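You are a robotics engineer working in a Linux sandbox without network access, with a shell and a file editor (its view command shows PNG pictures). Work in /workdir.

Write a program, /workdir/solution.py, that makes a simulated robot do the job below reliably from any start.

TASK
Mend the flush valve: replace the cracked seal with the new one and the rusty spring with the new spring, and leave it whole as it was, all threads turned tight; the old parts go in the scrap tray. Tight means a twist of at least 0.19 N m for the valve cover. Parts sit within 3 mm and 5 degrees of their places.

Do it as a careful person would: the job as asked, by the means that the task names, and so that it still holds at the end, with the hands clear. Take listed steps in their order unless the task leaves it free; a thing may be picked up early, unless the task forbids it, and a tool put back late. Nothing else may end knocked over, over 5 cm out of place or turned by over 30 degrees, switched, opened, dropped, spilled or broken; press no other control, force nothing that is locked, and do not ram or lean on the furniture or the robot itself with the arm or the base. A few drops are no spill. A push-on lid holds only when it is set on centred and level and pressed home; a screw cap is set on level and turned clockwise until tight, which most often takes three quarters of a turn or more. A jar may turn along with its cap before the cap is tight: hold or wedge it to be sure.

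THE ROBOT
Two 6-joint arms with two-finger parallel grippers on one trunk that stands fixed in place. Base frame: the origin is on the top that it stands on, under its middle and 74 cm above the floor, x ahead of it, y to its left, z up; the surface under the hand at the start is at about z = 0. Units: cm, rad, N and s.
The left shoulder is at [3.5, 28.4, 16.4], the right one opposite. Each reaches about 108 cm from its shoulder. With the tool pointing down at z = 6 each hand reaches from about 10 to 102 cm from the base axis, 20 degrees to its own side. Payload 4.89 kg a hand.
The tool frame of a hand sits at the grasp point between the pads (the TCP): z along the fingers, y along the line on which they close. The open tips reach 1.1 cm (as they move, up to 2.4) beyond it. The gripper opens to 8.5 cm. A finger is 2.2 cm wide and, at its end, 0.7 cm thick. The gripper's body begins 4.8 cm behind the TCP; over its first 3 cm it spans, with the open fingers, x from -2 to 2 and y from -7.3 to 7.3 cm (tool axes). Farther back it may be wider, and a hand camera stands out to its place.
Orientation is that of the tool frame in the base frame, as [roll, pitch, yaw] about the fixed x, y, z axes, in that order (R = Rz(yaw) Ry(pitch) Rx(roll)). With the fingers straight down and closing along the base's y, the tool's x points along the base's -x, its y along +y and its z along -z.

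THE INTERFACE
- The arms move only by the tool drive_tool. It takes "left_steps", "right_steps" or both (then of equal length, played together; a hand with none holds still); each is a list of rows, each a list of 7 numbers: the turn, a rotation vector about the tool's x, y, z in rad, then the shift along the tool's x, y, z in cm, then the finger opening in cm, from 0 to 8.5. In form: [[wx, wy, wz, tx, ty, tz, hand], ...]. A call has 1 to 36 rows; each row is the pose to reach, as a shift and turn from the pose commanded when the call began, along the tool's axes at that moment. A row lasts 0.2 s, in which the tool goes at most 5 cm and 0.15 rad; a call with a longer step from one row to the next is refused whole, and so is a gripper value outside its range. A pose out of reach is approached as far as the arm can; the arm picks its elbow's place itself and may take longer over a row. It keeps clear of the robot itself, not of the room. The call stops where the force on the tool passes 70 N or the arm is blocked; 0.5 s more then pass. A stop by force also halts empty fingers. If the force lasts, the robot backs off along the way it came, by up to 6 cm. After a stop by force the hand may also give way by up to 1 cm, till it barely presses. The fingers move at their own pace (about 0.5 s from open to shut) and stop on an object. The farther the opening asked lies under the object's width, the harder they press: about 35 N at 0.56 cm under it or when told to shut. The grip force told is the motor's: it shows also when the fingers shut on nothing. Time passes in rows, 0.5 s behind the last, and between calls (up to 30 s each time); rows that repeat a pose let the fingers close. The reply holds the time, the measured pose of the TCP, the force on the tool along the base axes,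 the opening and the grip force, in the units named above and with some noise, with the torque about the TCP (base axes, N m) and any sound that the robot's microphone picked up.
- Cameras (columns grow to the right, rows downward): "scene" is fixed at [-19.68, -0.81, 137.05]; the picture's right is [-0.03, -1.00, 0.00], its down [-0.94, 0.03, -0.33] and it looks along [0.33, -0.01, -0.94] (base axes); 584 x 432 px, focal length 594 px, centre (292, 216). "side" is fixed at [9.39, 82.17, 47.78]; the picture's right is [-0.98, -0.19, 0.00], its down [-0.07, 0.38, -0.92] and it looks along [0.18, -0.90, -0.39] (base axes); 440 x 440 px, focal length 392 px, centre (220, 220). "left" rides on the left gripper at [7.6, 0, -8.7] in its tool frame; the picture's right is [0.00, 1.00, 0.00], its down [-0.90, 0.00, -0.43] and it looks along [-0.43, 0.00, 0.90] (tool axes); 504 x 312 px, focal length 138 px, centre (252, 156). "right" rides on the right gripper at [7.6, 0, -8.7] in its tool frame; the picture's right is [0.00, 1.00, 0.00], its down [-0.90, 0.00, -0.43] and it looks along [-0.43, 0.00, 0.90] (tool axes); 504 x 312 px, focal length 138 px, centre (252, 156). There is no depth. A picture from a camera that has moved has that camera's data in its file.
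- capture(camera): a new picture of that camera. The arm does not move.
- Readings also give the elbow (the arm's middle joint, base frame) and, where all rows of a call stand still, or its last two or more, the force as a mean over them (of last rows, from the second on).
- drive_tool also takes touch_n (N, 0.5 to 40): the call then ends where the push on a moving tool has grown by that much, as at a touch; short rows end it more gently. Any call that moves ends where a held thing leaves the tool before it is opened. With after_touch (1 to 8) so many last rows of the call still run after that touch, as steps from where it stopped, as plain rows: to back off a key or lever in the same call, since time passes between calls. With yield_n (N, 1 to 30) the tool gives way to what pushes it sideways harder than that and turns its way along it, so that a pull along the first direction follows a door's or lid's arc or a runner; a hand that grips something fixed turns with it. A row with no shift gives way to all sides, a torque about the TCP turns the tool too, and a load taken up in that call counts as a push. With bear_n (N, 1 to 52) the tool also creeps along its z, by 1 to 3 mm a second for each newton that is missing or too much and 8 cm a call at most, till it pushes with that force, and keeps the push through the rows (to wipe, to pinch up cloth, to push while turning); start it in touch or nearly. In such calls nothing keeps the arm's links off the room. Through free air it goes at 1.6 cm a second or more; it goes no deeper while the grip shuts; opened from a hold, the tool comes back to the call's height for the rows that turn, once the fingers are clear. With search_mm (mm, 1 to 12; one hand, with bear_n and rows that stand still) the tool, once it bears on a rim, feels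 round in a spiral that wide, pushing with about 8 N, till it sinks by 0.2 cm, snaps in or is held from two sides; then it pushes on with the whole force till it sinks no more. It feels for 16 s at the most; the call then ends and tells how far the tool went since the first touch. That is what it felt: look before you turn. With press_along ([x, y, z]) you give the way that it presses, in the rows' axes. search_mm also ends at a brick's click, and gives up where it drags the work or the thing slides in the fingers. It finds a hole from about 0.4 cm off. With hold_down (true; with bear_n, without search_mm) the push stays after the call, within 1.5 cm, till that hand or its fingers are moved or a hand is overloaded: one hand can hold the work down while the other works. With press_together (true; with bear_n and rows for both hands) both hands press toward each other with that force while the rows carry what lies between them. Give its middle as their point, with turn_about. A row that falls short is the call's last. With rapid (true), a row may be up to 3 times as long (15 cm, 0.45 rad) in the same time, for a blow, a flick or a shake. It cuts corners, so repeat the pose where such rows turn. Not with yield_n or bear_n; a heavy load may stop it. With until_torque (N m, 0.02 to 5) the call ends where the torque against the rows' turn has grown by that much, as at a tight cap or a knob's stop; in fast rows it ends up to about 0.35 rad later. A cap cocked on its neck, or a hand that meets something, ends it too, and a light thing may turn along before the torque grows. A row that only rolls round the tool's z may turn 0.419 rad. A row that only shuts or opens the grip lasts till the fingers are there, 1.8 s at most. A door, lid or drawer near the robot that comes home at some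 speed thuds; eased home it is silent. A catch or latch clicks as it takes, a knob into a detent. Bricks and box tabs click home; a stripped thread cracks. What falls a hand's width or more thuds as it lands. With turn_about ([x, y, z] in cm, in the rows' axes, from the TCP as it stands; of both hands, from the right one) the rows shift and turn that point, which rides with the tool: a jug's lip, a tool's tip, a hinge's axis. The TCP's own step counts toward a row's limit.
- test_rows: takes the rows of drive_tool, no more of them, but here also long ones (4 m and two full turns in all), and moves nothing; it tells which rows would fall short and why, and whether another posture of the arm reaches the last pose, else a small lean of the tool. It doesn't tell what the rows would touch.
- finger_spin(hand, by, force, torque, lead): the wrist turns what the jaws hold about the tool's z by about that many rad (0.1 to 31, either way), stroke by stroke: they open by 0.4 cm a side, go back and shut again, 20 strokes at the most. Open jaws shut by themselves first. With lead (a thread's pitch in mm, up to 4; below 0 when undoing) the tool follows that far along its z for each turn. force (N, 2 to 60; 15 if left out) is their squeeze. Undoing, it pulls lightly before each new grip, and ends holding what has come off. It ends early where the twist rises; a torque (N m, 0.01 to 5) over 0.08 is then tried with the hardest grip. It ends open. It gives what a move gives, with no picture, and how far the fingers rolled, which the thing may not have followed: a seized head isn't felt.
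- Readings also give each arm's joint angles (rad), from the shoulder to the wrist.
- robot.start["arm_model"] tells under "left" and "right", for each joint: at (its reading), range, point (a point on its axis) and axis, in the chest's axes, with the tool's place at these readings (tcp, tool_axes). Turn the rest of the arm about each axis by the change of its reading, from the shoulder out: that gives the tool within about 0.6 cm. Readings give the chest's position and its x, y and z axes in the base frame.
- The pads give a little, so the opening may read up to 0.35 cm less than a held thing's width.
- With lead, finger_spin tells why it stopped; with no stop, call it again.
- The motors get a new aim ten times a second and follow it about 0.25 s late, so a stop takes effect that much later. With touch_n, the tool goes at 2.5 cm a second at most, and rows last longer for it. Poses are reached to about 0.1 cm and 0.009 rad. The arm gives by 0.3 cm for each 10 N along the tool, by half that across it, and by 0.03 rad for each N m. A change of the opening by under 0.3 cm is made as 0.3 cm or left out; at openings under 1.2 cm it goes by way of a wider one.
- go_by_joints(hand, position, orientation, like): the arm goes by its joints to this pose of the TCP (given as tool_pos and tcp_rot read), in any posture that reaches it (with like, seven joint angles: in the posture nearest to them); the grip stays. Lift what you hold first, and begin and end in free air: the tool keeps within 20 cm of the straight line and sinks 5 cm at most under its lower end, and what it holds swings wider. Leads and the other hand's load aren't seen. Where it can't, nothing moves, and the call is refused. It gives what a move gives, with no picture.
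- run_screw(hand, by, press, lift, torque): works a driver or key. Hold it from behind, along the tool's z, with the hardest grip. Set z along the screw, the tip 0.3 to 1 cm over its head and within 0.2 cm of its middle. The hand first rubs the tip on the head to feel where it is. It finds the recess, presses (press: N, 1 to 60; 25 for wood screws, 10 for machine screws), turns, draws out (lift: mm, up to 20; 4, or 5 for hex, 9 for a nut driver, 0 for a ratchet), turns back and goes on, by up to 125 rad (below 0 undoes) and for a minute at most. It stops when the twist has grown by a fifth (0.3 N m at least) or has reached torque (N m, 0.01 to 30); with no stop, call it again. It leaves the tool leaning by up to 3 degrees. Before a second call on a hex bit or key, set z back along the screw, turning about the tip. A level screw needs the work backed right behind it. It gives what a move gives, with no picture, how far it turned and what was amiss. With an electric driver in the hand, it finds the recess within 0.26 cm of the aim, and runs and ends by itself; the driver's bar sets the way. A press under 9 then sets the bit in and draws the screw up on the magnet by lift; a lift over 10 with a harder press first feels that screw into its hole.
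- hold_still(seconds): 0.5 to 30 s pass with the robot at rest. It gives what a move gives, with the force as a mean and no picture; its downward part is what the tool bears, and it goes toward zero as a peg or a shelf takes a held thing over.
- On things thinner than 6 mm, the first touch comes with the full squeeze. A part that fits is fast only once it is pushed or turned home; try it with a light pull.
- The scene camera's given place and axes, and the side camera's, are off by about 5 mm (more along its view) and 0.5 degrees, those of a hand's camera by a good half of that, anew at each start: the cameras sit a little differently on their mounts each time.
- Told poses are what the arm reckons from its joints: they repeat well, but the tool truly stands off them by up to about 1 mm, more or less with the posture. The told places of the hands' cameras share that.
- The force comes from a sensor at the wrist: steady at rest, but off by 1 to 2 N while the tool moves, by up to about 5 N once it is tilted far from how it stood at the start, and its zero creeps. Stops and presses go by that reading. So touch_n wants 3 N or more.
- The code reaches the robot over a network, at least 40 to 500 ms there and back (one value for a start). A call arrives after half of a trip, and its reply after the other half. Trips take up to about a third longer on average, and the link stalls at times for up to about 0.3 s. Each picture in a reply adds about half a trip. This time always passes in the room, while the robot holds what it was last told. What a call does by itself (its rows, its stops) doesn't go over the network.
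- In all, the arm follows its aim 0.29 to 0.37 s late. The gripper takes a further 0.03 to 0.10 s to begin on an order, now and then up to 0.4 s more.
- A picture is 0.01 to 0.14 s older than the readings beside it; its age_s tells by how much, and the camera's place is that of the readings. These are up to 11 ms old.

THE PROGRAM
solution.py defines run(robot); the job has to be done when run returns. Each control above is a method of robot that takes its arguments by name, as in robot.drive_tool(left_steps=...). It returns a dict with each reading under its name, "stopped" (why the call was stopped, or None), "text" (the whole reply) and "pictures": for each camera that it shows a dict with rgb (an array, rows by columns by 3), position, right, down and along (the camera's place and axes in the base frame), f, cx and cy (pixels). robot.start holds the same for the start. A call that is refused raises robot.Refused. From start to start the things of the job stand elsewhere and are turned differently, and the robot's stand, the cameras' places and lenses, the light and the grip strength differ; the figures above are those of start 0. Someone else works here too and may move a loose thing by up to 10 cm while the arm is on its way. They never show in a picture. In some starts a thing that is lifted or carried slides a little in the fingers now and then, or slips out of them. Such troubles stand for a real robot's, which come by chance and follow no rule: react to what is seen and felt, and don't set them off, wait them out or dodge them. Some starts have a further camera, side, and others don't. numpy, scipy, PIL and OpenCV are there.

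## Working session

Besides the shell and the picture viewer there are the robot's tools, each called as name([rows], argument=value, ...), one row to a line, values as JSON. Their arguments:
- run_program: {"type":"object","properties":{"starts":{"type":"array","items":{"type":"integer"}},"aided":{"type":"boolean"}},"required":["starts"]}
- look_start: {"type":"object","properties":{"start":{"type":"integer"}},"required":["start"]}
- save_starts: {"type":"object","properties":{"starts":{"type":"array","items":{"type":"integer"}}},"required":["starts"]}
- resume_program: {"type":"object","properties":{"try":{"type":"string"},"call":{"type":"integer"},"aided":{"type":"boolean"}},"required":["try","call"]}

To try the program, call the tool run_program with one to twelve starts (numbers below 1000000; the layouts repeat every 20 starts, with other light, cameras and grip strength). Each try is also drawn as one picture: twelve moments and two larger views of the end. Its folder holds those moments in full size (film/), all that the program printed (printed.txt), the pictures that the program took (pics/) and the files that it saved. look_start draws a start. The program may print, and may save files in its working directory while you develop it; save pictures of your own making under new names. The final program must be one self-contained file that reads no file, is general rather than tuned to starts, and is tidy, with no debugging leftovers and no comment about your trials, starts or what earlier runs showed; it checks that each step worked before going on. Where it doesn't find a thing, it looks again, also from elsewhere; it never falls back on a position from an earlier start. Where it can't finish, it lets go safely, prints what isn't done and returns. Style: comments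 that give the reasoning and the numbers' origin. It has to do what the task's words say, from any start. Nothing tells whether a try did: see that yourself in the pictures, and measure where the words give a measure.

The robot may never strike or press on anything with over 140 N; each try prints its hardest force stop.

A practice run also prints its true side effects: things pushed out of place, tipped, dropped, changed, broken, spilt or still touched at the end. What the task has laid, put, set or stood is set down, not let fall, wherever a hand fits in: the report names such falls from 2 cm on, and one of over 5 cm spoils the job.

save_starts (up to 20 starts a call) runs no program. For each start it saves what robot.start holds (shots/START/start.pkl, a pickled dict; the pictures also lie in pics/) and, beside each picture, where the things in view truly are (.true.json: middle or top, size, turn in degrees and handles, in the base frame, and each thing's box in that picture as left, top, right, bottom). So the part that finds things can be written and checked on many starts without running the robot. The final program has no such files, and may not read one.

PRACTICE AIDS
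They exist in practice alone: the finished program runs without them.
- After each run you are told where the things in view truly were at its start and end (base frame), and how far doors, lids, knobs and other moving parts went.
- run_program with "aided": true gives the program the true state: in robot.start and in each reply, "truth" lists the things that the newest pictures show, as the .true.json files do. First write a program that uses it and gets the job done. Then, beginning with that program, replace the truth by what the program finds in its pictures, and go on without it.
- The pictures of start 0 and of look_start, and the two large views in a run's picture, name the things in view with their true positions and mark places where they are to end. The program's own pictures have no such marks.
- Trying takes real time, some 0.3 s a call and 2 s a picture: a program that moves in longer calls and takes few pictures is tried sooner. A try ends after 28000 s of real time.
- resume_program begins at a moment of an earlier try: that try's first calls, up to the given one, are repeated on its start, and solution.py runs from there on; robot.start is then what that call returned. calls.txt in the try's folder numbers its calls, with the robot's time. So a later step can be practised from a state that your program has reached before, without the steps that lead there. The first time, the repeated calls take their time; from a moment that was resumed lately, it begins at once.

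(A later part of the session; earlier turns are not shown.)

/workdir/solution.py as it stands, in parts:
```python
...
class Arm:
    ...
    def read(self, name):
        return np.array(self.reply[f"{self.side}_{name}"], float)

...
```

```bash
cd /workdir && cat src/*.py > solution.py && cp solution.py dev/final_v4.py && rm -rf dev/src_v4 && cp -r src dev/src_v4 && wc -l solution.py && awk 'length>120' solution.py | head && python -c "import ast;ast.parse(open('solution.py').read())" && grep -n "open(\|pickle\|imwrite\|truth\|debug" solution.py | head; python -m pyflakes solution.py 2>&1 | head
```

```text
1653 solution.py
python3.13: No module named pyflakes
```

```bash
cd /workdir && cat src/a_head.py src/b_vision.py
```

```text
"""Mend the flush valve: strip it, scrap the old seal and spring, and build it up with the new ones.

The valve is a stack on one upright stem. From below, as its leaflet draws it: seal, piston,
strainer, spring, spring retainer, a screwed cover and a pushed-on button. The stem is longer than
the fingers, so the rings are held with the hand leaning, which also puts the hand's camera right
over their bore. Cover and button are held from straight above, to be turned and pressed.

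Units are cm, rad, N and s, in the base frame. A pose is (x, y, z, bearing, lean) of the TCP: the
bearing is the side that the hand's camera is on, the lean tips the fingers toward that side.
"""
from contextlib import suppress
from itertools import product

import cv2
import numpy as np
from scipy.optimize import least_squares
from scipy.spatial.transform import Rotation

UP = np.array([0.0, 0.0, 1.0])
RISE = np.array([0.0, 0.0, 1.0, 0.0, 0.0])
ROLL = np.array([0.0, 0.0, 0.0, 1.0, 0.0])

# Measures of the things themselves; where they stand is always found in the pictures.
PLATE = (12.0, 9.0, 0.8)            # the valve's blue foot: length, width, height
BOLTS = np.array([[a * 4.8, b * 3.3, 1.05] for a in (-1, 1) for b in (-1, 1)])  # heads, from its middle
STEM_TOP = 17.5
OVER_STEM = STEM_TOP + 1.6          # clear of it, even for a part that has slid down in the fingers
PITCH = 0.2                         # of the cover's thread
THREAD = 0.6                        # its length: three turns
TRAY = (14.0, 11.0, 3.0)
TRAY_FLOOR = 0.4
LEAFLET = (42.0, 15.0, 26.5)        # an A3 card that slopes at 60 degrees: width, depth, height

# The task asks for 0.19 N m. The thread's friction and the sensor's noise are each about 0.05 N m.
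TIGHT = 0.19 + 0.05 + 0.05

# From the robot's description.
BENCH = np.array([30.0, 0.0, 0.0])  # the middle of what both arms reach: searches spread from here
EYE = np.array([7.6, 0.0, -8.7])    # the hand's camera, in the tool's frame
WIDE = 8.5                          # full opening
SLACK = 1.4                         # of open fingers round a part: a side gets thrice the error of a look
PAD = 1.1                           # half a finger's width
PAD_LENGTH = 3.7
MAX_ROWS = 36
FAST, TURN_STEP, ROLL_STEP = 4.5, 0.14, 0.41    # a row's step, each just inside its limit
BRISK = 0.5                         # the step that touch_n allows (2.5 cm/s)
GENTLE = 0.12                       # a stop comes 0.3 s late: 0.2 cm or about 6 N more at this step
LEAN = np.radians(38)               # puts the camera plumb over the fingertips: atan(8.3 / 10.6)
TIP_FROM, TIP_TO = np.radians([55, -35])    # a quarter turn in which wrist and camera both clear the bench
BEARINGS = np.radians(np.arange(0, 360, 15))
TIME_LIMIT = 2400                   # robot's seconds; about four times what the job needs


class Setback(Exception):
    """A step didn't work, and may be tried again."""


class Slipped(Setback):
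    """The part that was held has left the fingers."""


class Missed(Setback):
    """The part isn't where it was thought to be."""


class Lost(Missed):
    """A search of the whole bench hasn't found the part."""


class NoWay(Setback):
    """This arm has no clear way to where it is needed."""


class Crowded(NoWay):
    """The hand has no room to grip the part."""


class GiveUp(Exception):
    """The job can't be finished."""


# ---------------------------------------------------------------------------------- geometry

def heading(angle):
    """The level unit vector(s) at that angle from the base's x."""
    return np.stack([np.cos(angle), np.sin(angle), np.zeros_like(angle, dtype=float)], -1)


def wrap(angle):
    return (angle + np.pi) % (2 * np.pi) - np.pi


def at_height(point, z):
    return np.array([point[0], point[1], z], float)


def apart(a, b):
    """The level distance between points."""
    return np.linalg.norm(np.asarray(a)[..., :2] - np.asarray(b)[..., :2], axis=-1)


def turned(points, yaw):
    return Rotation.from_euler("z", yaw).apply(points)


def tool_axes(pose):
    """The tool's axes, as columns, for one pose or many."""
    pose = np.asarray(pose, float)
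    side, lean = heading(pose[..., 3]), pose[..., 4, None]
    x = np.cos(lean) * side + np.sin(lean) * UP
    z = np.sin(lean) * side - np.cos(lean) * UP
    return np.stack([x, np.cross(z, x), z], -1)


def pose_for(point, held_at, bearing, lean):
    """The pose that brings held_at (tool's frame) to the point."""
    pose = np.array([0, 0, 0, bearing, lean], float)
    pose[:3] = point - tool_axes(pose) @ held_at
    return pose


def between(start, end, step, turn_step):
    """Evenly spaced poses after start, up to and with end."""
    change = end - start
    count = int(np.ceil(max(np.linalg.norm(change[:3]) / step, np.linalg.norm(change[3:]) / turn_step, 1)))
    return [start + change * k / count for k in range(1, count + 1)]


def tip_reach(gap):
    """How far the fingertips stand beyond the TCP: they swing on 5.7 cm links, 2.4 shut, 1.1 open."""
    return 2.4 - 5.7 + np.sqrt(5.7 ** 2 - (gap / 2 - 0.55) ** 2)


def plane(middle, reach, step):
    """A square, level grid of points round the middle; the first index runs along x."""
    line = np.arange(-round(reach / step), round(reach / step) + 1) * step
    x, y = np.meshgrid(line, line, indexing="ij")
    return np.stack([x, y, np.zeros_like(x)], -1) + middle


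class Solid:
    """An upright box whose corners are rounded by radius, its rims by bevel; with no size, a cylinder."""

    def __init__(self, middle, top, radius=0.0, size=(0.0, 0.0), yaw=0.0, bottom=0.0, bevel=0.0):
        self.middle, self.half = at_height(middle, 0), np.array(size[:2]) / 2
        self.top, self.bottom, self.radius, self.yaw, self.bevel = top, bottom, radius, yaw, bevel

    def level_distance(self, points):
        sides = heading(np.array([self.yaw, self.yaw + np.pi / 2]))
        out = np.abs((points - self.middle) @ sides.T) - self.half
        return np.linalg.norm(np.maximum(out, 0), axis=-1) + np.minimum(out.max(-1), 0) - self.radius

    def distance(self, points):
        level = self.level_distance(points) + self.bevel
        plumb = np.maximum(points[..., 2] - self.top, self.bottom - points[..., 2]) + self.bevel
        inside = np.minimum(np.maximum(level, plumb), 0)
        return np.hypot(np.maximum(level, 0), np.maximum(plumb, 0)) + inside - self.bevel

    def outline(self):
        rays = heading((np.arange(16) + 0.5) * np.pi / 8)
        ring = self.middle + turned(np.sign(rays) * [*self.half, 0] + self.radius * rays, self.yaw)
        return np.vstack([ring + self.bottom * UP, ring + self.top * UP])


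class Card(Solid):
    """The leaflet, with a margin round it: a box that takes in its prop, 5 cm deep, cut back to its slope."""

    def __init__(self, middle, yaw, margin):
        width, depth, height = LEAFLET
        super().__init__(middle + 2.5 * heading(yaw), height, margin, (depth + 5, width), yaw)
        self.foot = middle - (depth / 2 + margin) * heading(yaw)
        self.facing = (depth * UP - height * heading(yaw)) / np.hypot(depth, height)

    def distance(self, points):
        return np.maximum(super().distance(points), (points - self.foot) @ self.facing)

    def outline(self):
        box, back = super().outline(), heading(self.yaw)
        return box - np.outer(np.maximum((box - self.foot) @ self.facing, 0), back / (back @ self.facing))


# ------------------------------------------------------------------------------------ seeing
# A tone is (log red/green, log blue/green, log green), less that of the bench's green mat in the
# same picture, which takes out brightness and colour cast. Each test lies about midway between
# the tone noted beside it and the tones of the other things.

HUE_FIRST = np.float32([2, 2, 1])   # weights for a change of tone: hue is steadier than light


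def mat(tone):
    return np.hypot(tone[..., 0], tone[..., 1]) < 0.11


def grey(tone):             # (0.22, 0.14), at any brightness
    return (np.hypot(tone[..., 0] - 0.22, tone[..., 1] - 0.14) < 0.2) & ~mat(tone)


def white(tone):            # strainer and leaflet: (0.2, 0.13, 0.45)
    return grey(tone) & (tone[..., 2] > 0.12)


def red(tone):              # new seal: (1.15, 0.05, -0.7)
    return (tone[..., 0] > 0.6) & (tone[..., 1] > -0.12)


def orange(tone):           # tray: (0.8, -0.3, -0.1)
    return (tone[..., 0] > 0.5) & (tone[..., 1] < -0.02) & (tone[..., 1] > -tone[..., 0])


def brass(tone):            # piston: (0.43, -0.9, -0.5)
    return (tone[..., 0] > 0.15) & (tone[..., 1] < -0.3) & (tone[..., 1] < -tone[..., 0])


def rust(tone):             # old spring: (0.5, -0.07, -0.9)
    return (tone[..., 0] > 0.28) & (tone[..., 0] < 0.8) & (np.abs(tone[..., 1]) < 0.3) & (tone[..., 2] < -0.3)


def blue(tone):             # retainer: (-0.3, 0.6, -0.2); a sheen adds as much light as it takes hue
    return tone[..., 1] - tone[..., 0] + np.clip(tone[..., 2], -0.35, 0.05) > 0.3


def navy(tone):             # the valve's plate: (0, 0.42, -0.4)
    return (tone[..., 1] - tone[..., 0] > 0.15) & (tone[..., 1] > 0.2) & (tone[..., 2] < -0.08)


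def disc_kernel(radius):
    size = 2 * int(round(radius)) + 1
    return cv2.getStructuringElement(cv2.MORPH_ELLIPSE, (size, size))


def corrected(axes, eye, mount):
    """A camera's axes and place, given how it is turned (3) and shifted (3) on its mount."""
    return Rotation.from_rotvec(mount[:3]).as_matrix() @ axes, eye + mount[3:6] @ axes


class View:
    """One picture, read by asking what it shows at points of the room."""

    def __init__(self, picture, mount=np.zeros(6)):
        self.told = np.array([picture["right"], picture["down"], picture["along"]]), np.array(picture["position"])
        self.axes, self.eye = corrected(*self.told, mount)
        self.focal, self.centre = picture["f"], np.array([picture["cx"], picture["cy"]]) - 0.5
        # The 8 keeps the grain of dark pixels from swamping their hue.
        r, g, b = cv2.split(np.log(cv2.GaussianBlur(np.float32(picture["rgb"]), (0, 0), 0.6) + 8))
        self.tone = cv2.merge([r - g, b - g, g])
        self.covered = np.zeros(g.shape, np.uint8)
        # A warm or cold cast trades 1 of red for 0.6 of blue. Across that line the mat is at -0.31 and grey
        # at -0.04. The mat's red is -0.21, give or take 0.25 for the cast, that of brass and tray 0.22 or more.
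        green = self.tones(plane(BENCH, 45, 1.0)).reshape(-1, 3)
        green = green[(0.6 * green[:, 0] + green[:, 1] < -0.18) & (green[:, 0] < 0.15)]
        if len(green):
            green = green[mat(green - np.median(green, axis=0))]
        if len(green) < 50:
            raise Setback("a picture doesn't show the bench")
        self.tone -= np.median(green, axis=0)

    def project(self, points):
        """Pixels of the points; what is behind the camera lands far outside the picture."""
        local = (points - self.eye) @ self.axes.T
        return np.clip(local[..., :2] / np.maximum(local[..., 2:], 1e-3) * self.focal + self.centre, -2e4, 2e4)

    def sample(self, image, points, outside=0.0):
        """The image's values at a table (rows by columns by 3) of points."""
        return cv2.remap(image, np.float32(self.project(points)), None, cv2.INTER_LINEAR, borderValue=outside)

    def tones(self, points):
        return self.sample(self.tone, points)

    def shade(self, mask, outline):
        """Mark in the mask what a convex body hides, with 2 px for the picture's blur."""
        outline = outline[(outline - self.eye) @ self.axes[2] > 1]
        if len(outline) > 2:
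            hull = cv2.convexHull(np.int32(np.round(self.project(outline))))
            cv2.fillConvexPoly(mask, hull, 1)
            cv2.polylines(mask, [hull], True, 1, 3)

    def shows(self, points, solids=()):
        """Which points are in the picture, and behind neither the hand nor one of the solids."""
        mask = self.covered.copy()
        for solid in solids:
            self.shade(mask, solid.outline())
        return self.sample(mask, points, outside=1) == 0

    def evidence(self, colour):
        """1 where the colour shows, -1 where the mat does, 0 where something else is in the way."""
        return (np.float32(colour(self.tone)) - mat(self.tone)) * (1 - self.covered)


def find_rectangle(views, colour, size, middle, reach):
    """Middle and yaw of a level rectangle of that colour, at the height of middle, or None."""
    if not views:
        return None
    step = 0.5 if reach > 25 else 0.25
    grid = plane(middle, reach, step)
    layers = [view.sample(view.evidence(colour), grid) for view in views]
    evidence, seen = np.mean(layers, axis=0), np.float32(np.max(layers, axis=0) > 0.5)
    around = plane(np.zeros(3), np.hypot(*size[:2]) / 2 + 1.5, step)
    best, found = 0.0, None
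    for yaw in np.radians(np.arange(0, 180, 5)):
        out = Solid(np.zeros(3), 0, size=size, yaw=yaw).level_distance(around)
        inside, wider = (np.float32(np.clip((edge - out) / step + 0.5, 0, 1)) for edge in (0, 1.5))
        score = cv2.filter2D(evidence, -1, 2 * inside - wider, borderType=cv2.BORDER_CONSTANT)
        # Much of it may be hidden, but a fifth has to show.
        score[cv2.filter2D(seen, -1, inside / inside.sum(), borderType=cv2.BORDER_CONSTANT) < 0.2] = 0
        if score.max() > best:
            best, found = score.max(), (at_height(grid.reshape(-1, 3)[score.argmax()], 0), yaw)
    return found


def find_leaflet(views):
    """Middle of the leaflet and the way its face rises, or None: white on the face, none round it."""
    if not views:
        return None
    width, depth, height = LEAFLET
    face = [(s, w) for s in (0.07, 0.5, 0.93) for w in (-0.46, -0.23, 0, 0.23, 0.46)]
    rim = [(s, w) for s in (0.1, 0.5, 0.9) for w in (-0.55, 0.55)]
    rim += [(s, w) for s in (-0.07, 1.07) for w in (-0.4, 0, 0.4)]
    up, across = np.array(face + rim).T[:, :, None]
    weights = np.r_[np.ones(len(face)) / len(face), -0.5 * np.ones(len(rim)) / len(rim)]
    images = [cv2.GaussianBlur(view.evidence(white), (0, 0), 3) for view in views]

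    def best_of(xs, ys, yaws):
        places = np.stack(np.meshgrid(xs, ys, [0.0]), -1).reshape(-1, 1, 3)
        results = []
        for yaw in yaws:
            shape = (up - 0.5) * depth * heading(yaw) + across * width * heading(yaw + np.pi / 2) + up * height * UP
            score = sum(view.sample(image, places + shape) @ weights for view, image in zip(views, images))
            results.append((score.max(), *places[score.argmax(), 0, :2], yaw))
        return max(results)

    _, x, y, yaw = best_of(np.arange(-36, 85, 3), np.arange(-66, 67, 3), np.radians(np.arange(0, 360, 12)))
    # From above it looks much the same turned round, so the finer search tries both ways.
    near = np.linspace(-1, 1, 21)
    score, x, y, yaw = best_of(x + 10 * near, y + 10 * near, np.r_[yaw + 0.35 * near, yaw + np.pi + 0.35 * near])
    # Bare mat scores below 0, and each picture with the whole card in it adds about 1.
    return (np.array([x, y, 0]), yaw) if score > 0.5 else None


def find_bolt(view, guess):
    """The pixel of a bolt's head (1 cm across, pale on the dark plate) near the guess, or None."""
    step, reach = 0.05, 1.0
    grid = plane(guess, reach + 1.1, step)
    radius = apart(plane(np.zeros(3), 1.1, step), np.zeros(3))
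    head, round_it = radius < 0.5, (radius > 0.75) & (radius < 1.05)
    tones = view.tones(grid)
    light = np.exp(tones[..., 0] + tones[..., 2])
    match = cv2.matchTemplate(light, np.float32(head / head.sum() - round_it / round_it.sum()), cv2.TM_CCORR)
    i, j = np.unravel_index(match.argmax(), match.shape)
    window = np.s_[i:i + len(radius), j:j + len(radius)]
    if match.max() < 0.2 or navy(tones[window])[round_it].mean() < 0.8 or not view.shows(grid[window])[head].all():
        return None
    weight = np.maximum(light[window] - np.median(light[window][round_it]) - 0.3 * match.max(), 0) * (radius < 0.85)
    return view.project(np.tensordot(weight, grid[window], 2) / weight.sum())


def find_circle(view, guess, radii, reach):
    """The middle of level, concentric edges near the guess, and how clear the outer ones are (0 to 1).

    It wants the same change of tone all the way round. Each change is capped, so that a highlight
    on chrome counts for no more than a plain edge.
    """
    step = 0.04
    margin = int(np.ceil(max(radii) / step)) + 1
    grid = plane(guess, reach + margin * step, step)
    image = cv2.GaussianBlur(view.tones(grid) * HUE_FIRST, (0, 0), 1.2)
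    slope = np.array(np.gradient(image, step, axis=(0, 1)))
    slope *= (view.shows(grid) / (np.sqrt((slope ** 2).sum((0, 3))) + 1.0))[..., None]
    size = len(grid) - 2 * margin
    rays = heading(np.arange(48) * np.pi / 24)[:, :2]
    outward = [ray[0] * slope[0] + ray[1] * slope[1] for ray in rays]
    edges = []
    for radius in radii:
        corners = margin + np.round(rays * radius / step).astype(int)
        ring = sum(out[i:i + size, j:j + size] for out, (i, j) in zip(outward, corners))
        edges.append(np.linalg.norm(ring, axis=-1) / len(rays))
    score = sum(edge ** 2 * np.sqrt(radius) for edge, radius in zip(edges, radii))
    i, j = np.unravel_index(score.argmax(), score.shape)
    clear = max(edge[i, j] for edge, radius in zip(edges, radii) if radius > 0.6 * max(radii))
    return grid[i + margin, j + margin], clear


def find_blobs(view, part, near, reach, solids):
    """Patches on the bench that could be the part, as (doubt, place, outline), likeliest first."""
    step = 0.25 if reach > 25 else 0.125
    grid = plane(at_height(near, 0.75 * part.height), reach, step)
    tones, shown = view.tones(grid), view.shows(grid, solids)
    # An arm's shadow takes up to 0.7 off the light and a sheen pales the hue, so the mat close by is the standard.
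    bare = np.float32(mat(tones) & shown)
    local, share = (cv2.GaussianBlur(image, (0, 0), 1.5 / step) for image in (bare[..., None] * tones, bare))
    tones -= local / (share[..., None] + 0.01)
    mask = cv2.morphologyEx(np.uint8(part.colour(tones) & shown), cv2.MORPH_CLOSE, disc_kernel(0.4 / step))
    # Blur draws a thin line of mixed tone round coloured things. Where one joins the part, its core stands in.
    cores = cv2.morphologyEx(mask, cv2.MORPH_OPEN, disc_kernel(0.3 / step))
    ground = mat(tones) | navy(tones) | orange(tones)
    blobs = []
    for contour in (c for m in (mask, cores) for c in cv2.findContours(m, cv2.RETR_EXTERNAL, cv2.CHAIN_APPROX_NONE)[0]):
        hull = cv2.convexHull(contour)
        (j, i), sides, _ = cv2.minAreaRect(hull)
        place = grid[0, 0] + np.array([i, j, 0]) * step
        # Seen at a slant, the part's side adds to its top.
        side = part.height * apart(place, view.eye) / (view.eye[2] - place[2])
        area = (cv2.contourArea(hull) + cv2.arcLength(hull, True) / 2) * step ** 2
        faces = [np.pi * part.width ** 2 / 4] + [part.width * part.height] * part.upset
        misfit = max(np.log(min(faces) / (area + 1e-6)), np.log((area + 1e-6) / (max(faces) + side * part.width)), 0)
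        if misfit > 1.2 or max(sides) * step > 1.3 * np.hypot(part.width, part.height) + side:
            continue
        if any(apart(place, blob[1]) < part.width / 2 for blob in blobs):
            continue
        filled = cv2.fillConvexPoly(np.zeros_like(mask), hull, 1)
        border = cv2.dilate(filled, disc_kernel(1.0 / step)) > cv2.dilate(filled, disc_kernel(0.4 / step))
        # A piece of something larger has no bare ground round it.
        alone = (ground & view.shows(grid))[border].mean()
        # A part stands out from that ground by 0.4 or more, a shadow by about 0.1.
        contrast = np.linalg.norm((tones[filled > 0] - np.median(tones[border], axis=0)) * HUE_FIRST, axis=1).mean()
        if alone > 0.45 and contrast > 0.25:
            doubt = misfit + 2 * (1 - alone) + 0.3 * (1 / contrast - 1) + apart(place, near) / (3 * reach)
            blobs.append((doubt, at_height(place, 0), grid[hull[:, 0, 1], hull[:, 0, 0]]))
    return sorted(blobs, key=lambda blob: blob[0])


def find_posture(view, part, middle, outline):
    """From plumb above: how many quarter turns the part is from upright, and its axis' heading if it lies.

    An edge is held as a complex number at twice its direction's angle, so that opposite ones add up.
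    """
    step = 0.05
    grid = plane(middle, part.width / 2 + 0.3, step)
    ray = (grid - middle) @ [1, 1j, 0]
    radius, tones = np.abs(ray), view.tones(grid)
    light, shown = tones[..., 2], view.shows(grid) & (radius < part.width / 2 + 0.3)

    def edges_of(image, blur):
        along_x, along_y = np.gradient(cv2.GaussianBlur(image, (0, 0), blur / step), step, axis=(0, 1))
        return np.atleast_3d((along_x + 1j * along_y) ** 2).sum(-1) * shown

    edges = edges_of(tones * HUE_FIRST, 0.06)
    edges /= np.abs(edges) + 1
    circular = (edges * np.exp(-2j * np.angle(ray))).real.sum() / np.abs(edges).sum()
    square = (edges ** 2).sum() / (np.abs(edges) ** 2).sum()
    # Of a standing ring's edges over 0.7 are circular, of a lying one's under 0.5. Its two ends are alike.
    # A flat ring on its edge would also be narrow.
    breadth = np.ptp(outline @ heading(BEARINGS).T, axis=0).min()
    if part.lean and (circular > 0.58 or 2 * part.height < part.width < 1.2 * breadth):
        return 0, None
    # Reflections spoil that test on chrome; there under 0.16 are square when it stands, over 0.32 when it lies.
    if not part.lean and abs(square) < 0.24:
        # Upside down, the cover shows its dark inside, and the button the dark hole that takes the stem.
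        if part.height > part.width:
            return 2 * int(np.percentile(light[radius < 0.4 * part.width], 90) < -0.3), None
        return 2 * int(light[radius < 0.25].mean() < light[np.abs(radius - 0.65) < 0.1].mean() - 0.5), None
    if abs(part.width - part.height) < 0.5:
        # A spring's outline is square, but the gleam on it runs along its axis.
        return 1, np.angle(edges_of(np.exp(light), 0.2).sum()) / 2 + np.pi / 2
    sides = np.angle(square) / 4 + np.array([0, np.pi / 2])
    return 1, sides[np.argmax((part.height - part.width) * np.ptp(outline @ heading(sides).T, axis=0))]


def find_in_tray(view, part, tray, solids):
    """Where in the tray an old part lies, or None. Rust has the tray's hue, so it is sought as a dark spot."""
    step = 0.125
    grid = plane(at_height(tray[0], TRAY_FLOOR + part.height / 2), 11, step)
    tones = view.tones(grid)
    light = cv2.GaussianBlur(tones[..., 0] + tones[..., 2], (0, 0), 0.15 / step)
    # Along every line through it the floor is brighter on one side at least; not so along a wall's shadow.
    shifts = np.int32(np.round(heading(np.arange(8) * np.pi / 8)[:, :2] * (part.width / 2 + 0.5) / step))
    around = np.min([np.maximum(np.roll(light, s, (0, 1)), np.roll(light, -s, (0, 1))) for s in shifts], axis=0)
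    darker = around - cv2.dilate(light, disc_kernel(0.2 * part.width / step))
    darker *= view.shows(grid, solids) & (Solid(tray[0], 0, size=TRAY, yaw=tray[1]).level_distance(grid) < -2.0)
    # The seal is darker by 0.4 and the spring by 0.8, a soft shadow by up to 0.2.
    return at_height(grid.reshape(-1, 3)[darker.argmax()], TRAY_FLOOR) if darker.max() > 0.3 else None
```

run_program(starts=[3012,3013,3014,3015,3016,3017,3018,3019,3000,3001,3002,3003])

```text
start 3012: the program ran to its end; ended at 760 s after 430 calls; force stops 0; side effects: none; picture: runs/037_start3012/film.png
truly, at the start (base frame, cm): new seal middle [9.3, -26.6, 0.5], turned 174.0 degrees; new spring middle [44.4, -13.5, 1.0], turned -155.0 degrees; valve cover middle [24.3, 5.0, 11.5], turned -90.0 degrees; push button middle [24.3, 5.0, 17.6], turned -90.0 degrees; scrap top [27.8, 32.0, 0.4], turned -90.0 degrees; leaflet middle [50.0, 17.5, 13.3], turned -89.0 degrees
truly, at the end (base frame, cm): new seal middle [24.3, 5.0, 9.0], turned -125.0 degrees; piston middle [24.4, 5.1, 10.2], turned 140.0 degrees; new spring middle [24.3, 5.0, 13.0], turned 93.0 degrees; valve cover middle [24.3, 5.0, 11.5], turned 106.0 degrees; push button middle [24.3, 5.0, 17.6], turned -84.0 degrees; cracked seal middle [28.1, 31.4, 0.9], turned -46.0 degrees; rusty spring middle [28.1, 35.9, 1.4], turned -46.0 degrees; scrap top [27.8, 32.0, 0.4], turned -90.0 degrees
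The push button is on the bench.
The valve cover is on the bench.
The spring retainer is on the bench.
The rusty spring is in the tray.
The strainer is on the bench.
The piston is on the bench.
The cracked seal is in the tray.
Setback: the left hand has no room to grip the new seal.
The new seal is on the stem.
The piston is on the stem.
The strainer is on the stem.
Setback: the new spring has slipped out of the fingers.
The new spring is on the stem.
The spring retainer is on the stem.
The valve cover took a twist of 0.44 N m.
The valve cover is on the stem.
The push button is on the stem.
The valve is mended.

start 3013: the program ran to its end; ended at 205 s after 131 calls; force stops 0; side effects: none; picture: runs/037_start3013/film.png
truly, at the start (base frame, cm): new seal middle [19.6, -25.0, 0.5], turned 27.0 degrees; new spring middle [26.4, -33.4, 1.0], turned 118.0 degrees; valve cover middle [19.3, -10.0, 11.5], turned -90.0 degrees; push button middle [19.3, -10.0, 17.6], turned -90.0 degrees; scrap top [22.8, 17.0, 0.4], turned -90.0 degrees; leaflet middle [51.7, -7.2, 13.3], turned -93.0 degrees
truly, at the end (base frame, cm): new seal middle [19.6, -25.0, 0.5], turned 27.0 degrees; new spring middle [26.4, -33.4, 1.0], turned 118.0 degrees; valve cover middle [19.0, -9.2, 13.3], turned 158.0 degrees; push button middle [29.0, 2.0, 1.2], turned -90.0 degrees; scrap top [22.8, 17.0, 0.4], turned -90.0 degrees
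The push button is on the bench.
Setback: the valve cover has slipped out of the fingers.
Setback: the hand met something on its way down to the valve cover.
Setback: the hand met something on its way down to the valve cover.
Setback: the hand met something on its way down to the valve cover.
Setback: the hand met something on its way down to the valve cover.
Setback: the hand met something on its way down to the valve cover.
Setback: the hand met something on its way down to the valve cover.
Setback: the hand met something on its way down to the valve cover.
Setback: the hand met something on its way down to the valve cover.
Setback: the hand met something on its way down to the valve cover.
Giving up: the valve cover can't be brought to the bench.
Not done: the valve cover to the bench, the spring retainer to the bench, the rusty spring to the tray, the strainer to the bench, the piston to the bench, the cracked seal to the tray, the new seal to the stem, the piston to the stem, the strainer to the stem, the new spring to the stem, the spring retainer to the stem, the valve cover to the stem, the push button to the stem

start 3014: the program ran to its end; ended at 602 s after 394 calls; force stops 0; side effects: none; picture: runs/037_start3014/film.png
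truly, at the start (base frame, cm): new seal middle [18.7, -9.9, 0.5], turned 37.0 degrees; new spring middle [9.0, -3.5, 1.0], turned 73.0 degrees; valve cover middle [19.3, 5.0, 11.5], turned -90.0 degrees; push button middle [19.3, 5.0, 17.6], turned -90.0 degrees; scrap top [22.8, 32.0, 0.4], turned -90.0 degrees; leaflet middle [54.4, 10.6, 13.3], turned -106.0 degrees
truly, at the end (base frame, cm): new seal middle [19.4, 5.0, 9.0], turned -9.0 degrees; new spring middle [19.3, 5.0, 13.0], turned -2.0 degrees; valve cover middle [19.3, 5.0, 11.5], turned 70.0 degrees; push button middle [19.3, 5.0, 17.6], turned -120.0 degrees; cracked seal middle [23.0, 29.4, 0.9], turned -59.0 degrees; rusty spring middle [23.0, 35.9, 1.4], turned 15.0 degrees; scrap top [22.8, 32.0, 0.4], turned -90.0 degrees
The push button is on the bench.
The valve cover is on the bench.
The spring retainer is on the bench.
The rusty spring is in the tray.
The strainer is on the bench.
The piston is on the bench.
The cracked seal is in the tray.
The new seal is on the stem.
The piston is on the stem.
The strainer is on the stem.
The new spring is on the stem.
The spring retainer is on the stem.
The valve cover took a twist of 0.51 N m.
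The valve cover is on the stem.
The push button is on the stem.
The valve is mended.

start 3015: the program ran to its end; ended at 666 s after 415 calls; force stops 0; side effects: none; picture: runs/037_start3015/film.png
truly, at the start (base frame, cm): new seal middle [5.0, 11.4, 0.5], turned 12.0 degrees; new spring middle [21.3, -7.3, 1.0], turned -84.0 degrees; valve cover middle [14.3, 5.0, 11.5], turned -90.0 degrees; push button middle [14.3, 5.0, 17.6], turned -90.0 degrees; scrap top [17.8, 32.0, 0.4], turned -90.0 degrees
truly, at the end (base frame, cm): new seal middle [14.3, 5.0, 9.0], turned 28.0 degrees; new spring middle [14.3, 5.0, 13.0], turned -158.0 degrees; valve cover middle [14.3, 5.0, 11.5], turned 60.0 degrees; push button middle [14.3, 5.0, 17.6], turned -120.0 degrees; cracked seal middle [17.6, 31.1, 0.9], turned -65.0 degrees; rusty spring middle [18.4, 35.8, 1.4], turned 32.0 degrees; scrap top [17.8, 32.0, 0.4], turned -90.0 degrees
The push button is on the bench.
The valve cover is on the bench.
The spring retainer is on the bench.
The rusty spring is in the tray.
The strainer is on the bench.
The piston is on the bench.
The cracked seal is in the tray.
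The new seal is on the stem.
The piston is on the stem.
The strainer is on the stem.
The new spring is on the stem.
The spring retainer is on the stem.
The valve cover took a twist of 0.44 N m.
The valve cover is on the stem.
The push button is on the stem.
The valve is mended.

start 3016: the program ran to its end; ended at 566 s after 368 calls; force stops 0; side effects: none; picture: runs/037_start3016/film.png
truly, at the start (base frame, cm): new seal middle [25.6, 21.9, 0.5], turned -78.0 degrees; new spring middle [10.5, 8.3, 1.0], turned 60.0 degrees; valve cover middle [25.7, 5.0, 11.5], turned 90.0 degrees; push button middle [25.7, 5.0, 17.6], turned 90.0 degrees; scrap top [22.2, -22.0, 0.4], turned 90.0 degrees
truly, at the end (base frame, cm): new seal middle [25.7, 5.0, 9.0], turned -67.0 degrees; new spring middle [25.8, 5.0, 13.0], turned 107.0 degrees; valve cover middle [25.7, 5.0, 11.5], turned -70.0 degrees; push button middle [25.7, 5.0, 17.6], turned 91.0 degrees; cracked seal middle [21.9, -24.5, 0.9], turned 44.0 degrees; rusty spring middle [21.8, -18.8, 1.4], turned -76.0 degrees; scrap top [22.2, -22.0, 0.4], turned 90.0 degrees
The push button is on the bench.
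The valve cover is on the bench.
The spring retainer is on the bench.
The rusty spring is in the tray.
The strainer is on the bench.
The piston is on the bench.
The cracked seal is in the tray.
The new seal is on the stem.
The piston is on the stem.
The strainer is on the stem.
The new spring is on the stem.
The spring retainer is on the stem.
The valve cover took a twist of 0.82 N m.
The valve cover is on the stem.
The push button is on the stem.
The valve is mended.

start 3017: the program ran to its end; ended at 676 s after 426 calls; force stops 0; side effects: none; picture: runs/037_start3017/film.png
truly, at the start (base frame, cm): new seal middle [18.2, -14.9, 0.5], turned 16.0 degrees; new spring middle [24.8, -10.5, 1.0], turned 25.0 degrees; valve cover middle [24.3, 0.0, 11.5], turned -90.0 degrees; push button middle [24.3, 0.0, 17.6], turned -90.0 degrees; scrap top [27.8, 27.0, 0.4], turned -90.0 degrees; leaflet middle [54.0, -12.1, 13.3], turned -87.0 degrees
truly, at the end (base frame, cm): valve cover middle [24.3, 0.0, 11.5], turned 77.0 degrees; push button middle [24.3, 0.0, 17.6], turned -60.0 degrees; cracked seal middle [28.0, 25.5, 0.9], turned -59.0 degrees; rusty spring middle [28.0, 30.9, 1.4], turned -45.0 degrees; scrap top [27.8, 27.0, 0.4], turned -90.0 degrees
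The push button is on the bench.
The valve cover is on the bench.
The spring retainer is on the bench.
The rusty spring is in the tray.
The strainer is on the bench.
The piston is on the bench.
The cracked seal is in the tray.
The new seal is on the stem.
The piston is on the stem.
Setback: the strainer isn't where it was.
The strainer is on the stem.
The new spring is on the stem.
The spring retainer is on the stem.
Setback: the valve cover has slipped out of the fingers.
The valve cover took a twist of 0.53 N m.
The valve cover is on the stem.
The push button is on the stem.
The valve is mended.

start 3018: the program ran to its end; ended at 619 s after 390 calls; force stops 0; side effects: none; picture: runs/037_start3018/film.png
truly, at the start (base frame, cm): new seal middle [25.6, -45.2, 0.5], turned -71.0 degrees; new spring middle [33.6, -19.9, 1.0], turned -167.0 degrees; valve cover middle [24.3, -15.0, 11.5], turned -90.0 degrees; push button middle [24.3, -15.0, 17.6], turned -90.0 degrees; scrap top [27.8, 12.0, 0.4], turned -90.0 degrees; leaflet middle [52.6, -21.5, 13.3], turned -106.0 degrees
truly, at the end (base frame, cm): new spring middle [24.3, -15.0, 13.0], turned 57.0 degrees; valve cover middle [24.3, -15.0, 11.5], turned 90.0 degrees; push button middle [24.3, -15.0, 17.6], turned -90.0 degrees; cracked seal middle [27.9, 12.6, 0.9], turned -163.0 degrees; rusty spring middle [28.0, 8.1, 1.4], turned -163.0 degrees; scrap top [27.8, 12.0, 0.4], turned -90.0 degrees
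The push button is on the bench.
The valve cover is on the bench.
The spring retainer is on the bench.
The rusty spring is in the tray.
The strainer is on the bench.
The piston is on the bench.
The cracked seal is in the tray.
Setback: the new seal isn't where it was.
The new seal is on the stem.
The piston is on the stem.
The strainer is on the stem.
The new spring is on the stem.
The spring retainer is on the stem.
The valve cover took a twist of 0.63 N m.
The valve cover is on the stem.
The push button is on the stem.
The valve is mended.

start 3019: the program ran to its end; ended at 541 s after 372 calls; force stops 0; side effects: none; picture: runs/037_start3019/film.png
truly, at the start (base frame, cm): new seal middle [6.7, -21.4, 0.5], turned -13.0 degrees; new spring middle [15.1, -24.5, 1.0], turned 59.0 degrees; valve cover middle [19.3, -15.0, 11.5], turned -90.0 degrees; push button middle [19.3, -15.0, 17.6], turned -90.0 degrees; scrap top [22.8, 12.0, 0.4], turned -90.0 degrees; leaflet middle [51.2, -28.2, 13.3], turned -102.0 degrees
truly, at the end (base frame, cm): new seal middle [19.4, -15.0, 9.0], turned 17.0 degrees; valve cover middle [19.3, -15.0, 11.5], turned 103.0 degrees; push button middle [19.3, -15.0, 17.6], turned -75.0 degrees; cracked seal middle [23.0, 14.3, 0.9], turned -164.0 degrees; rusty spring middle [23.0, 8.3, 1.4], turned -164.0 degrees; scrap top [22.8, 12.0, 0.4], turned -90.0 degrees
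The push button is on the bench.
The valve cover is on the bench.
The spring retainer is on the bench.
The rusty spring is in the tray.
The strainer is on the bench.
The piston is on the bench.
The cracked seal is in the tray.
The new seal is on the stem.
The piston is on the stem.
The strainer is on the stem.
The new spring is on the stem.
The spring retainer is on the stem.
The valve cover took a twist of 0.59 N m.
The valve cover is on the stem.
The push button is on the stem.
The valve is mended.

start 3000: the program ran to its end; ended at 601 s after 371 calls; force stops 0; side effects: none; picture: runs/037_start3000/film.png
truly, at the start (base frame, cm): new seal middle [9.9, -20.9, 0.5], turned 164.0 degrees; new spring middle [16.2, -30.9, 1.0], turned -36.0 degrees; valve cover middle [19.3, 0.0, 11.5], turned -90.0 degrees; push button middle [19.3, 0.0, 17.6], turned -90.0 degrees; scrap top [22.8, 27.0, 0.4], turned -90.0 degrees; leaflet middle [44.5, -13.8, 13.3], turned -108.0 degrees
truly, at the end (base frame, cm): new seal middle [19.4, 0.0, 9.0], turned -93.0 degrees; new spring middle [19.3, 0.0, 13.0], turned -6.0 degrees; valve cover middle [19.3, 0.0, 11.5], turned 105.0 degrees; push button middle [19.3, 0.0, 17.6], turned -81.0 degrees; cracked seal middle [22.5, 29.0, 0.9], turned 119.0 degrees; rusty spring middle [22.8, 23.4, 1.4], turned -122.0 degrees; scrap top [22.8, 27.0, 0.4], turned -90.0 degrees
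The push button is on the bench.
The valve cover is on the bench.
The spring retainer is on the bench.
The rusty spring is in the tray.
The strainer is on the bench.
The piston is on the bench.
The cracked seal is in the tray.
The new seal is on the stem.
The piston is on the stem.
The strainer is on the stem.
The new spring is on the stem.
The spring retainer is on the stem.
The valve cover took a twist of 0.74 N m.
The valve cover is on the stem.
The push button is on the stem.
The valve is mended.

start 3001: the program ran to its end; ended at 572 s after 363 calls; force stops 0; side effects: none; picture: runs/037_start3001/film.png
truly, at the start (base frame, cm): new seal middle [10.0, -22.8, 0.5], turned 114.0 degrees; new spring middle [29.9, -14.7, 1.0], turned 59.0 degrees; valve cover middle [24.3, -5.0, 11.5], turned -90.0 degrees; push button middle [24.3, -5.0, 17.6], turned -90.0 degrees; scrap top [27.8, 22.0, 0.4], turned -90.0 degrees; leaflet middle [58.8, -12.0, 13.3], turned -91.0 degrees
truly, at the end (base frame, cm): new seal middle [24.3, -4.9, 9.0], turned -125.0 degrees; new spring middle [24.3, -5.0, 13.0], turned 176.0 degrees; valve cover middle [24.3, -5.0, 11.5], turned 108.0 degrees; push button middle [24.3, -5.0, 17.6], turned -90.0 degrees; cracked seal middle [27.8, 23.1, 0.9], turned -180.0 degrees; rusty spring middle [27.8, 18.5, 1.4], turned -134.0 degrees; scrap top [27.8, 22.0, 0.4], turned -90.0 degrees
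The push button is on the bench.
The valve cover is on the bench.
The spring retainer is on the bench.
The rusty spring is in the tray.
The strainer is on the bench.
The piston is on the bench.
The cracked seal is in the tray.
The new seal is on the stem.
The piston is on the stem.
The strainer is on the stem.
The new spring is on the stem.
The spring retainer is on the stem.
The valve cover took a twist of 0.69 N m.
The valve cover is on the stem.
The push button is on the stem.
The valve is mended.

start 3002: the program ran to its end; ended at 605 s after 382 calls; force stops 0; side effects: none; picture: runs/037_start3002/film.png
truly, at the start (base frame, cm): new seal middle [34.9, -26.9, 0.5], turned 67.0 degrees; new spring middle [22.5, -40.6, 1.0], turned 78.0 degrees; valve cover middle [24.3, -15.0, 11.5], turned -90.0 degrees; push button middle [24.3, -15.0, 17.6], turned -90.0 degrees; scrap top [27.8, 12.0, 0.4], turned -90.0 degrees; leaflet middle [58.0, -16.8, 13.3], turned -82.0 degrees
truly, at the end (base frame, cm): new seal middle [24.3, -15.0, 9.0], turned -54.0 degrees; new spring middle [24.3, -15.0, 13.0], turned -177.0 degrees; valve cover middle [24.3, -15.0, 11.5], turned 94.0 degrees; push button middle [24.3, -15.0, 17.7], turned -75.0 degrees; cracked seal middle [27.9, 14.3, 0.9], turned -162.0 degrees; scrap top [27.8, 12.0, 0.4], turned -90.0 degrees
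The push button is on the bench.
The valve cover is on the bench.
The spring retainer is on the bench.
The rusty spring is in the tray.
The strainer is on the bench.
The piston is on the bench.
The cracked seal is in the tray.
Setback: the new seal isn't where it was.
The new seal is on the stem.
The piston is on the stem.
The strainer is on the stem.
The new spring is on the stem.
The spring retainer is on the stem.
The valve cover took a twist of 0.68 N m.
The valve cover is on the stem.
The push button is on the stem.
The valve is mended.

start 3003: the program ran to its end; ended at 622 s after 367 calls; force stops 0; side effects: none; picture: runs/037_start3003/film.png
truly, at the start (base frame, cm): new seal middle [22.9, -21.9, 0.5], turned -173.0 degrees; new spring middle [28.3, -28.7, 1.0], turned 44.0 degrees; valve cover middle [19.3, -10.0, 11.5], turned -90.0 degrees; push button middle [19.3, -10.0, 17.6], turned -90.0 degrees; scrap top [22.8, 17.0, 0.4], turned -90.0 degrees; leaflet middle [48.9, -9.9, 13.3], turned -84.0 degrees
truly, at the end (base frame, cm): new seal middle [19.3, -9.9, 9.0], turned 23.0 degrees; new spring middle [19.3, -9.9, 13.0], turned 147.0 degrees; valve cover middle [19.3, -10.0, 11.5], turned 97.0 degrees; push button middle [19.3, -10.0, 17.6], turned -90.0 degrees; cracked seal middle [22.6, 17.7, 0.9], turned 135.0 degrees; rusty spring middle [22.6, 13.4, 1.4], turned -179.0 degrees; scrap top [22.8, 17.0, 0.4], turned -90.0 degrees
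The push button is on the bench.
The valve cover is on the bench.
The spring retainer is on the bench.
The rusty spring is in the tray.
The strainer is on the bench.
The piston is on the bench.
The cracked seal is in the tray.
The new seal is on the stem.
The piston is on the stem.
The strainer is on the stem.
The new spring is on the stem.
The spring retainer is on the stem.
The valve cover took a twist of 0.55 N m.
The valve cover is on the stem.
The push button is on the stem.
The valve is mended.
```

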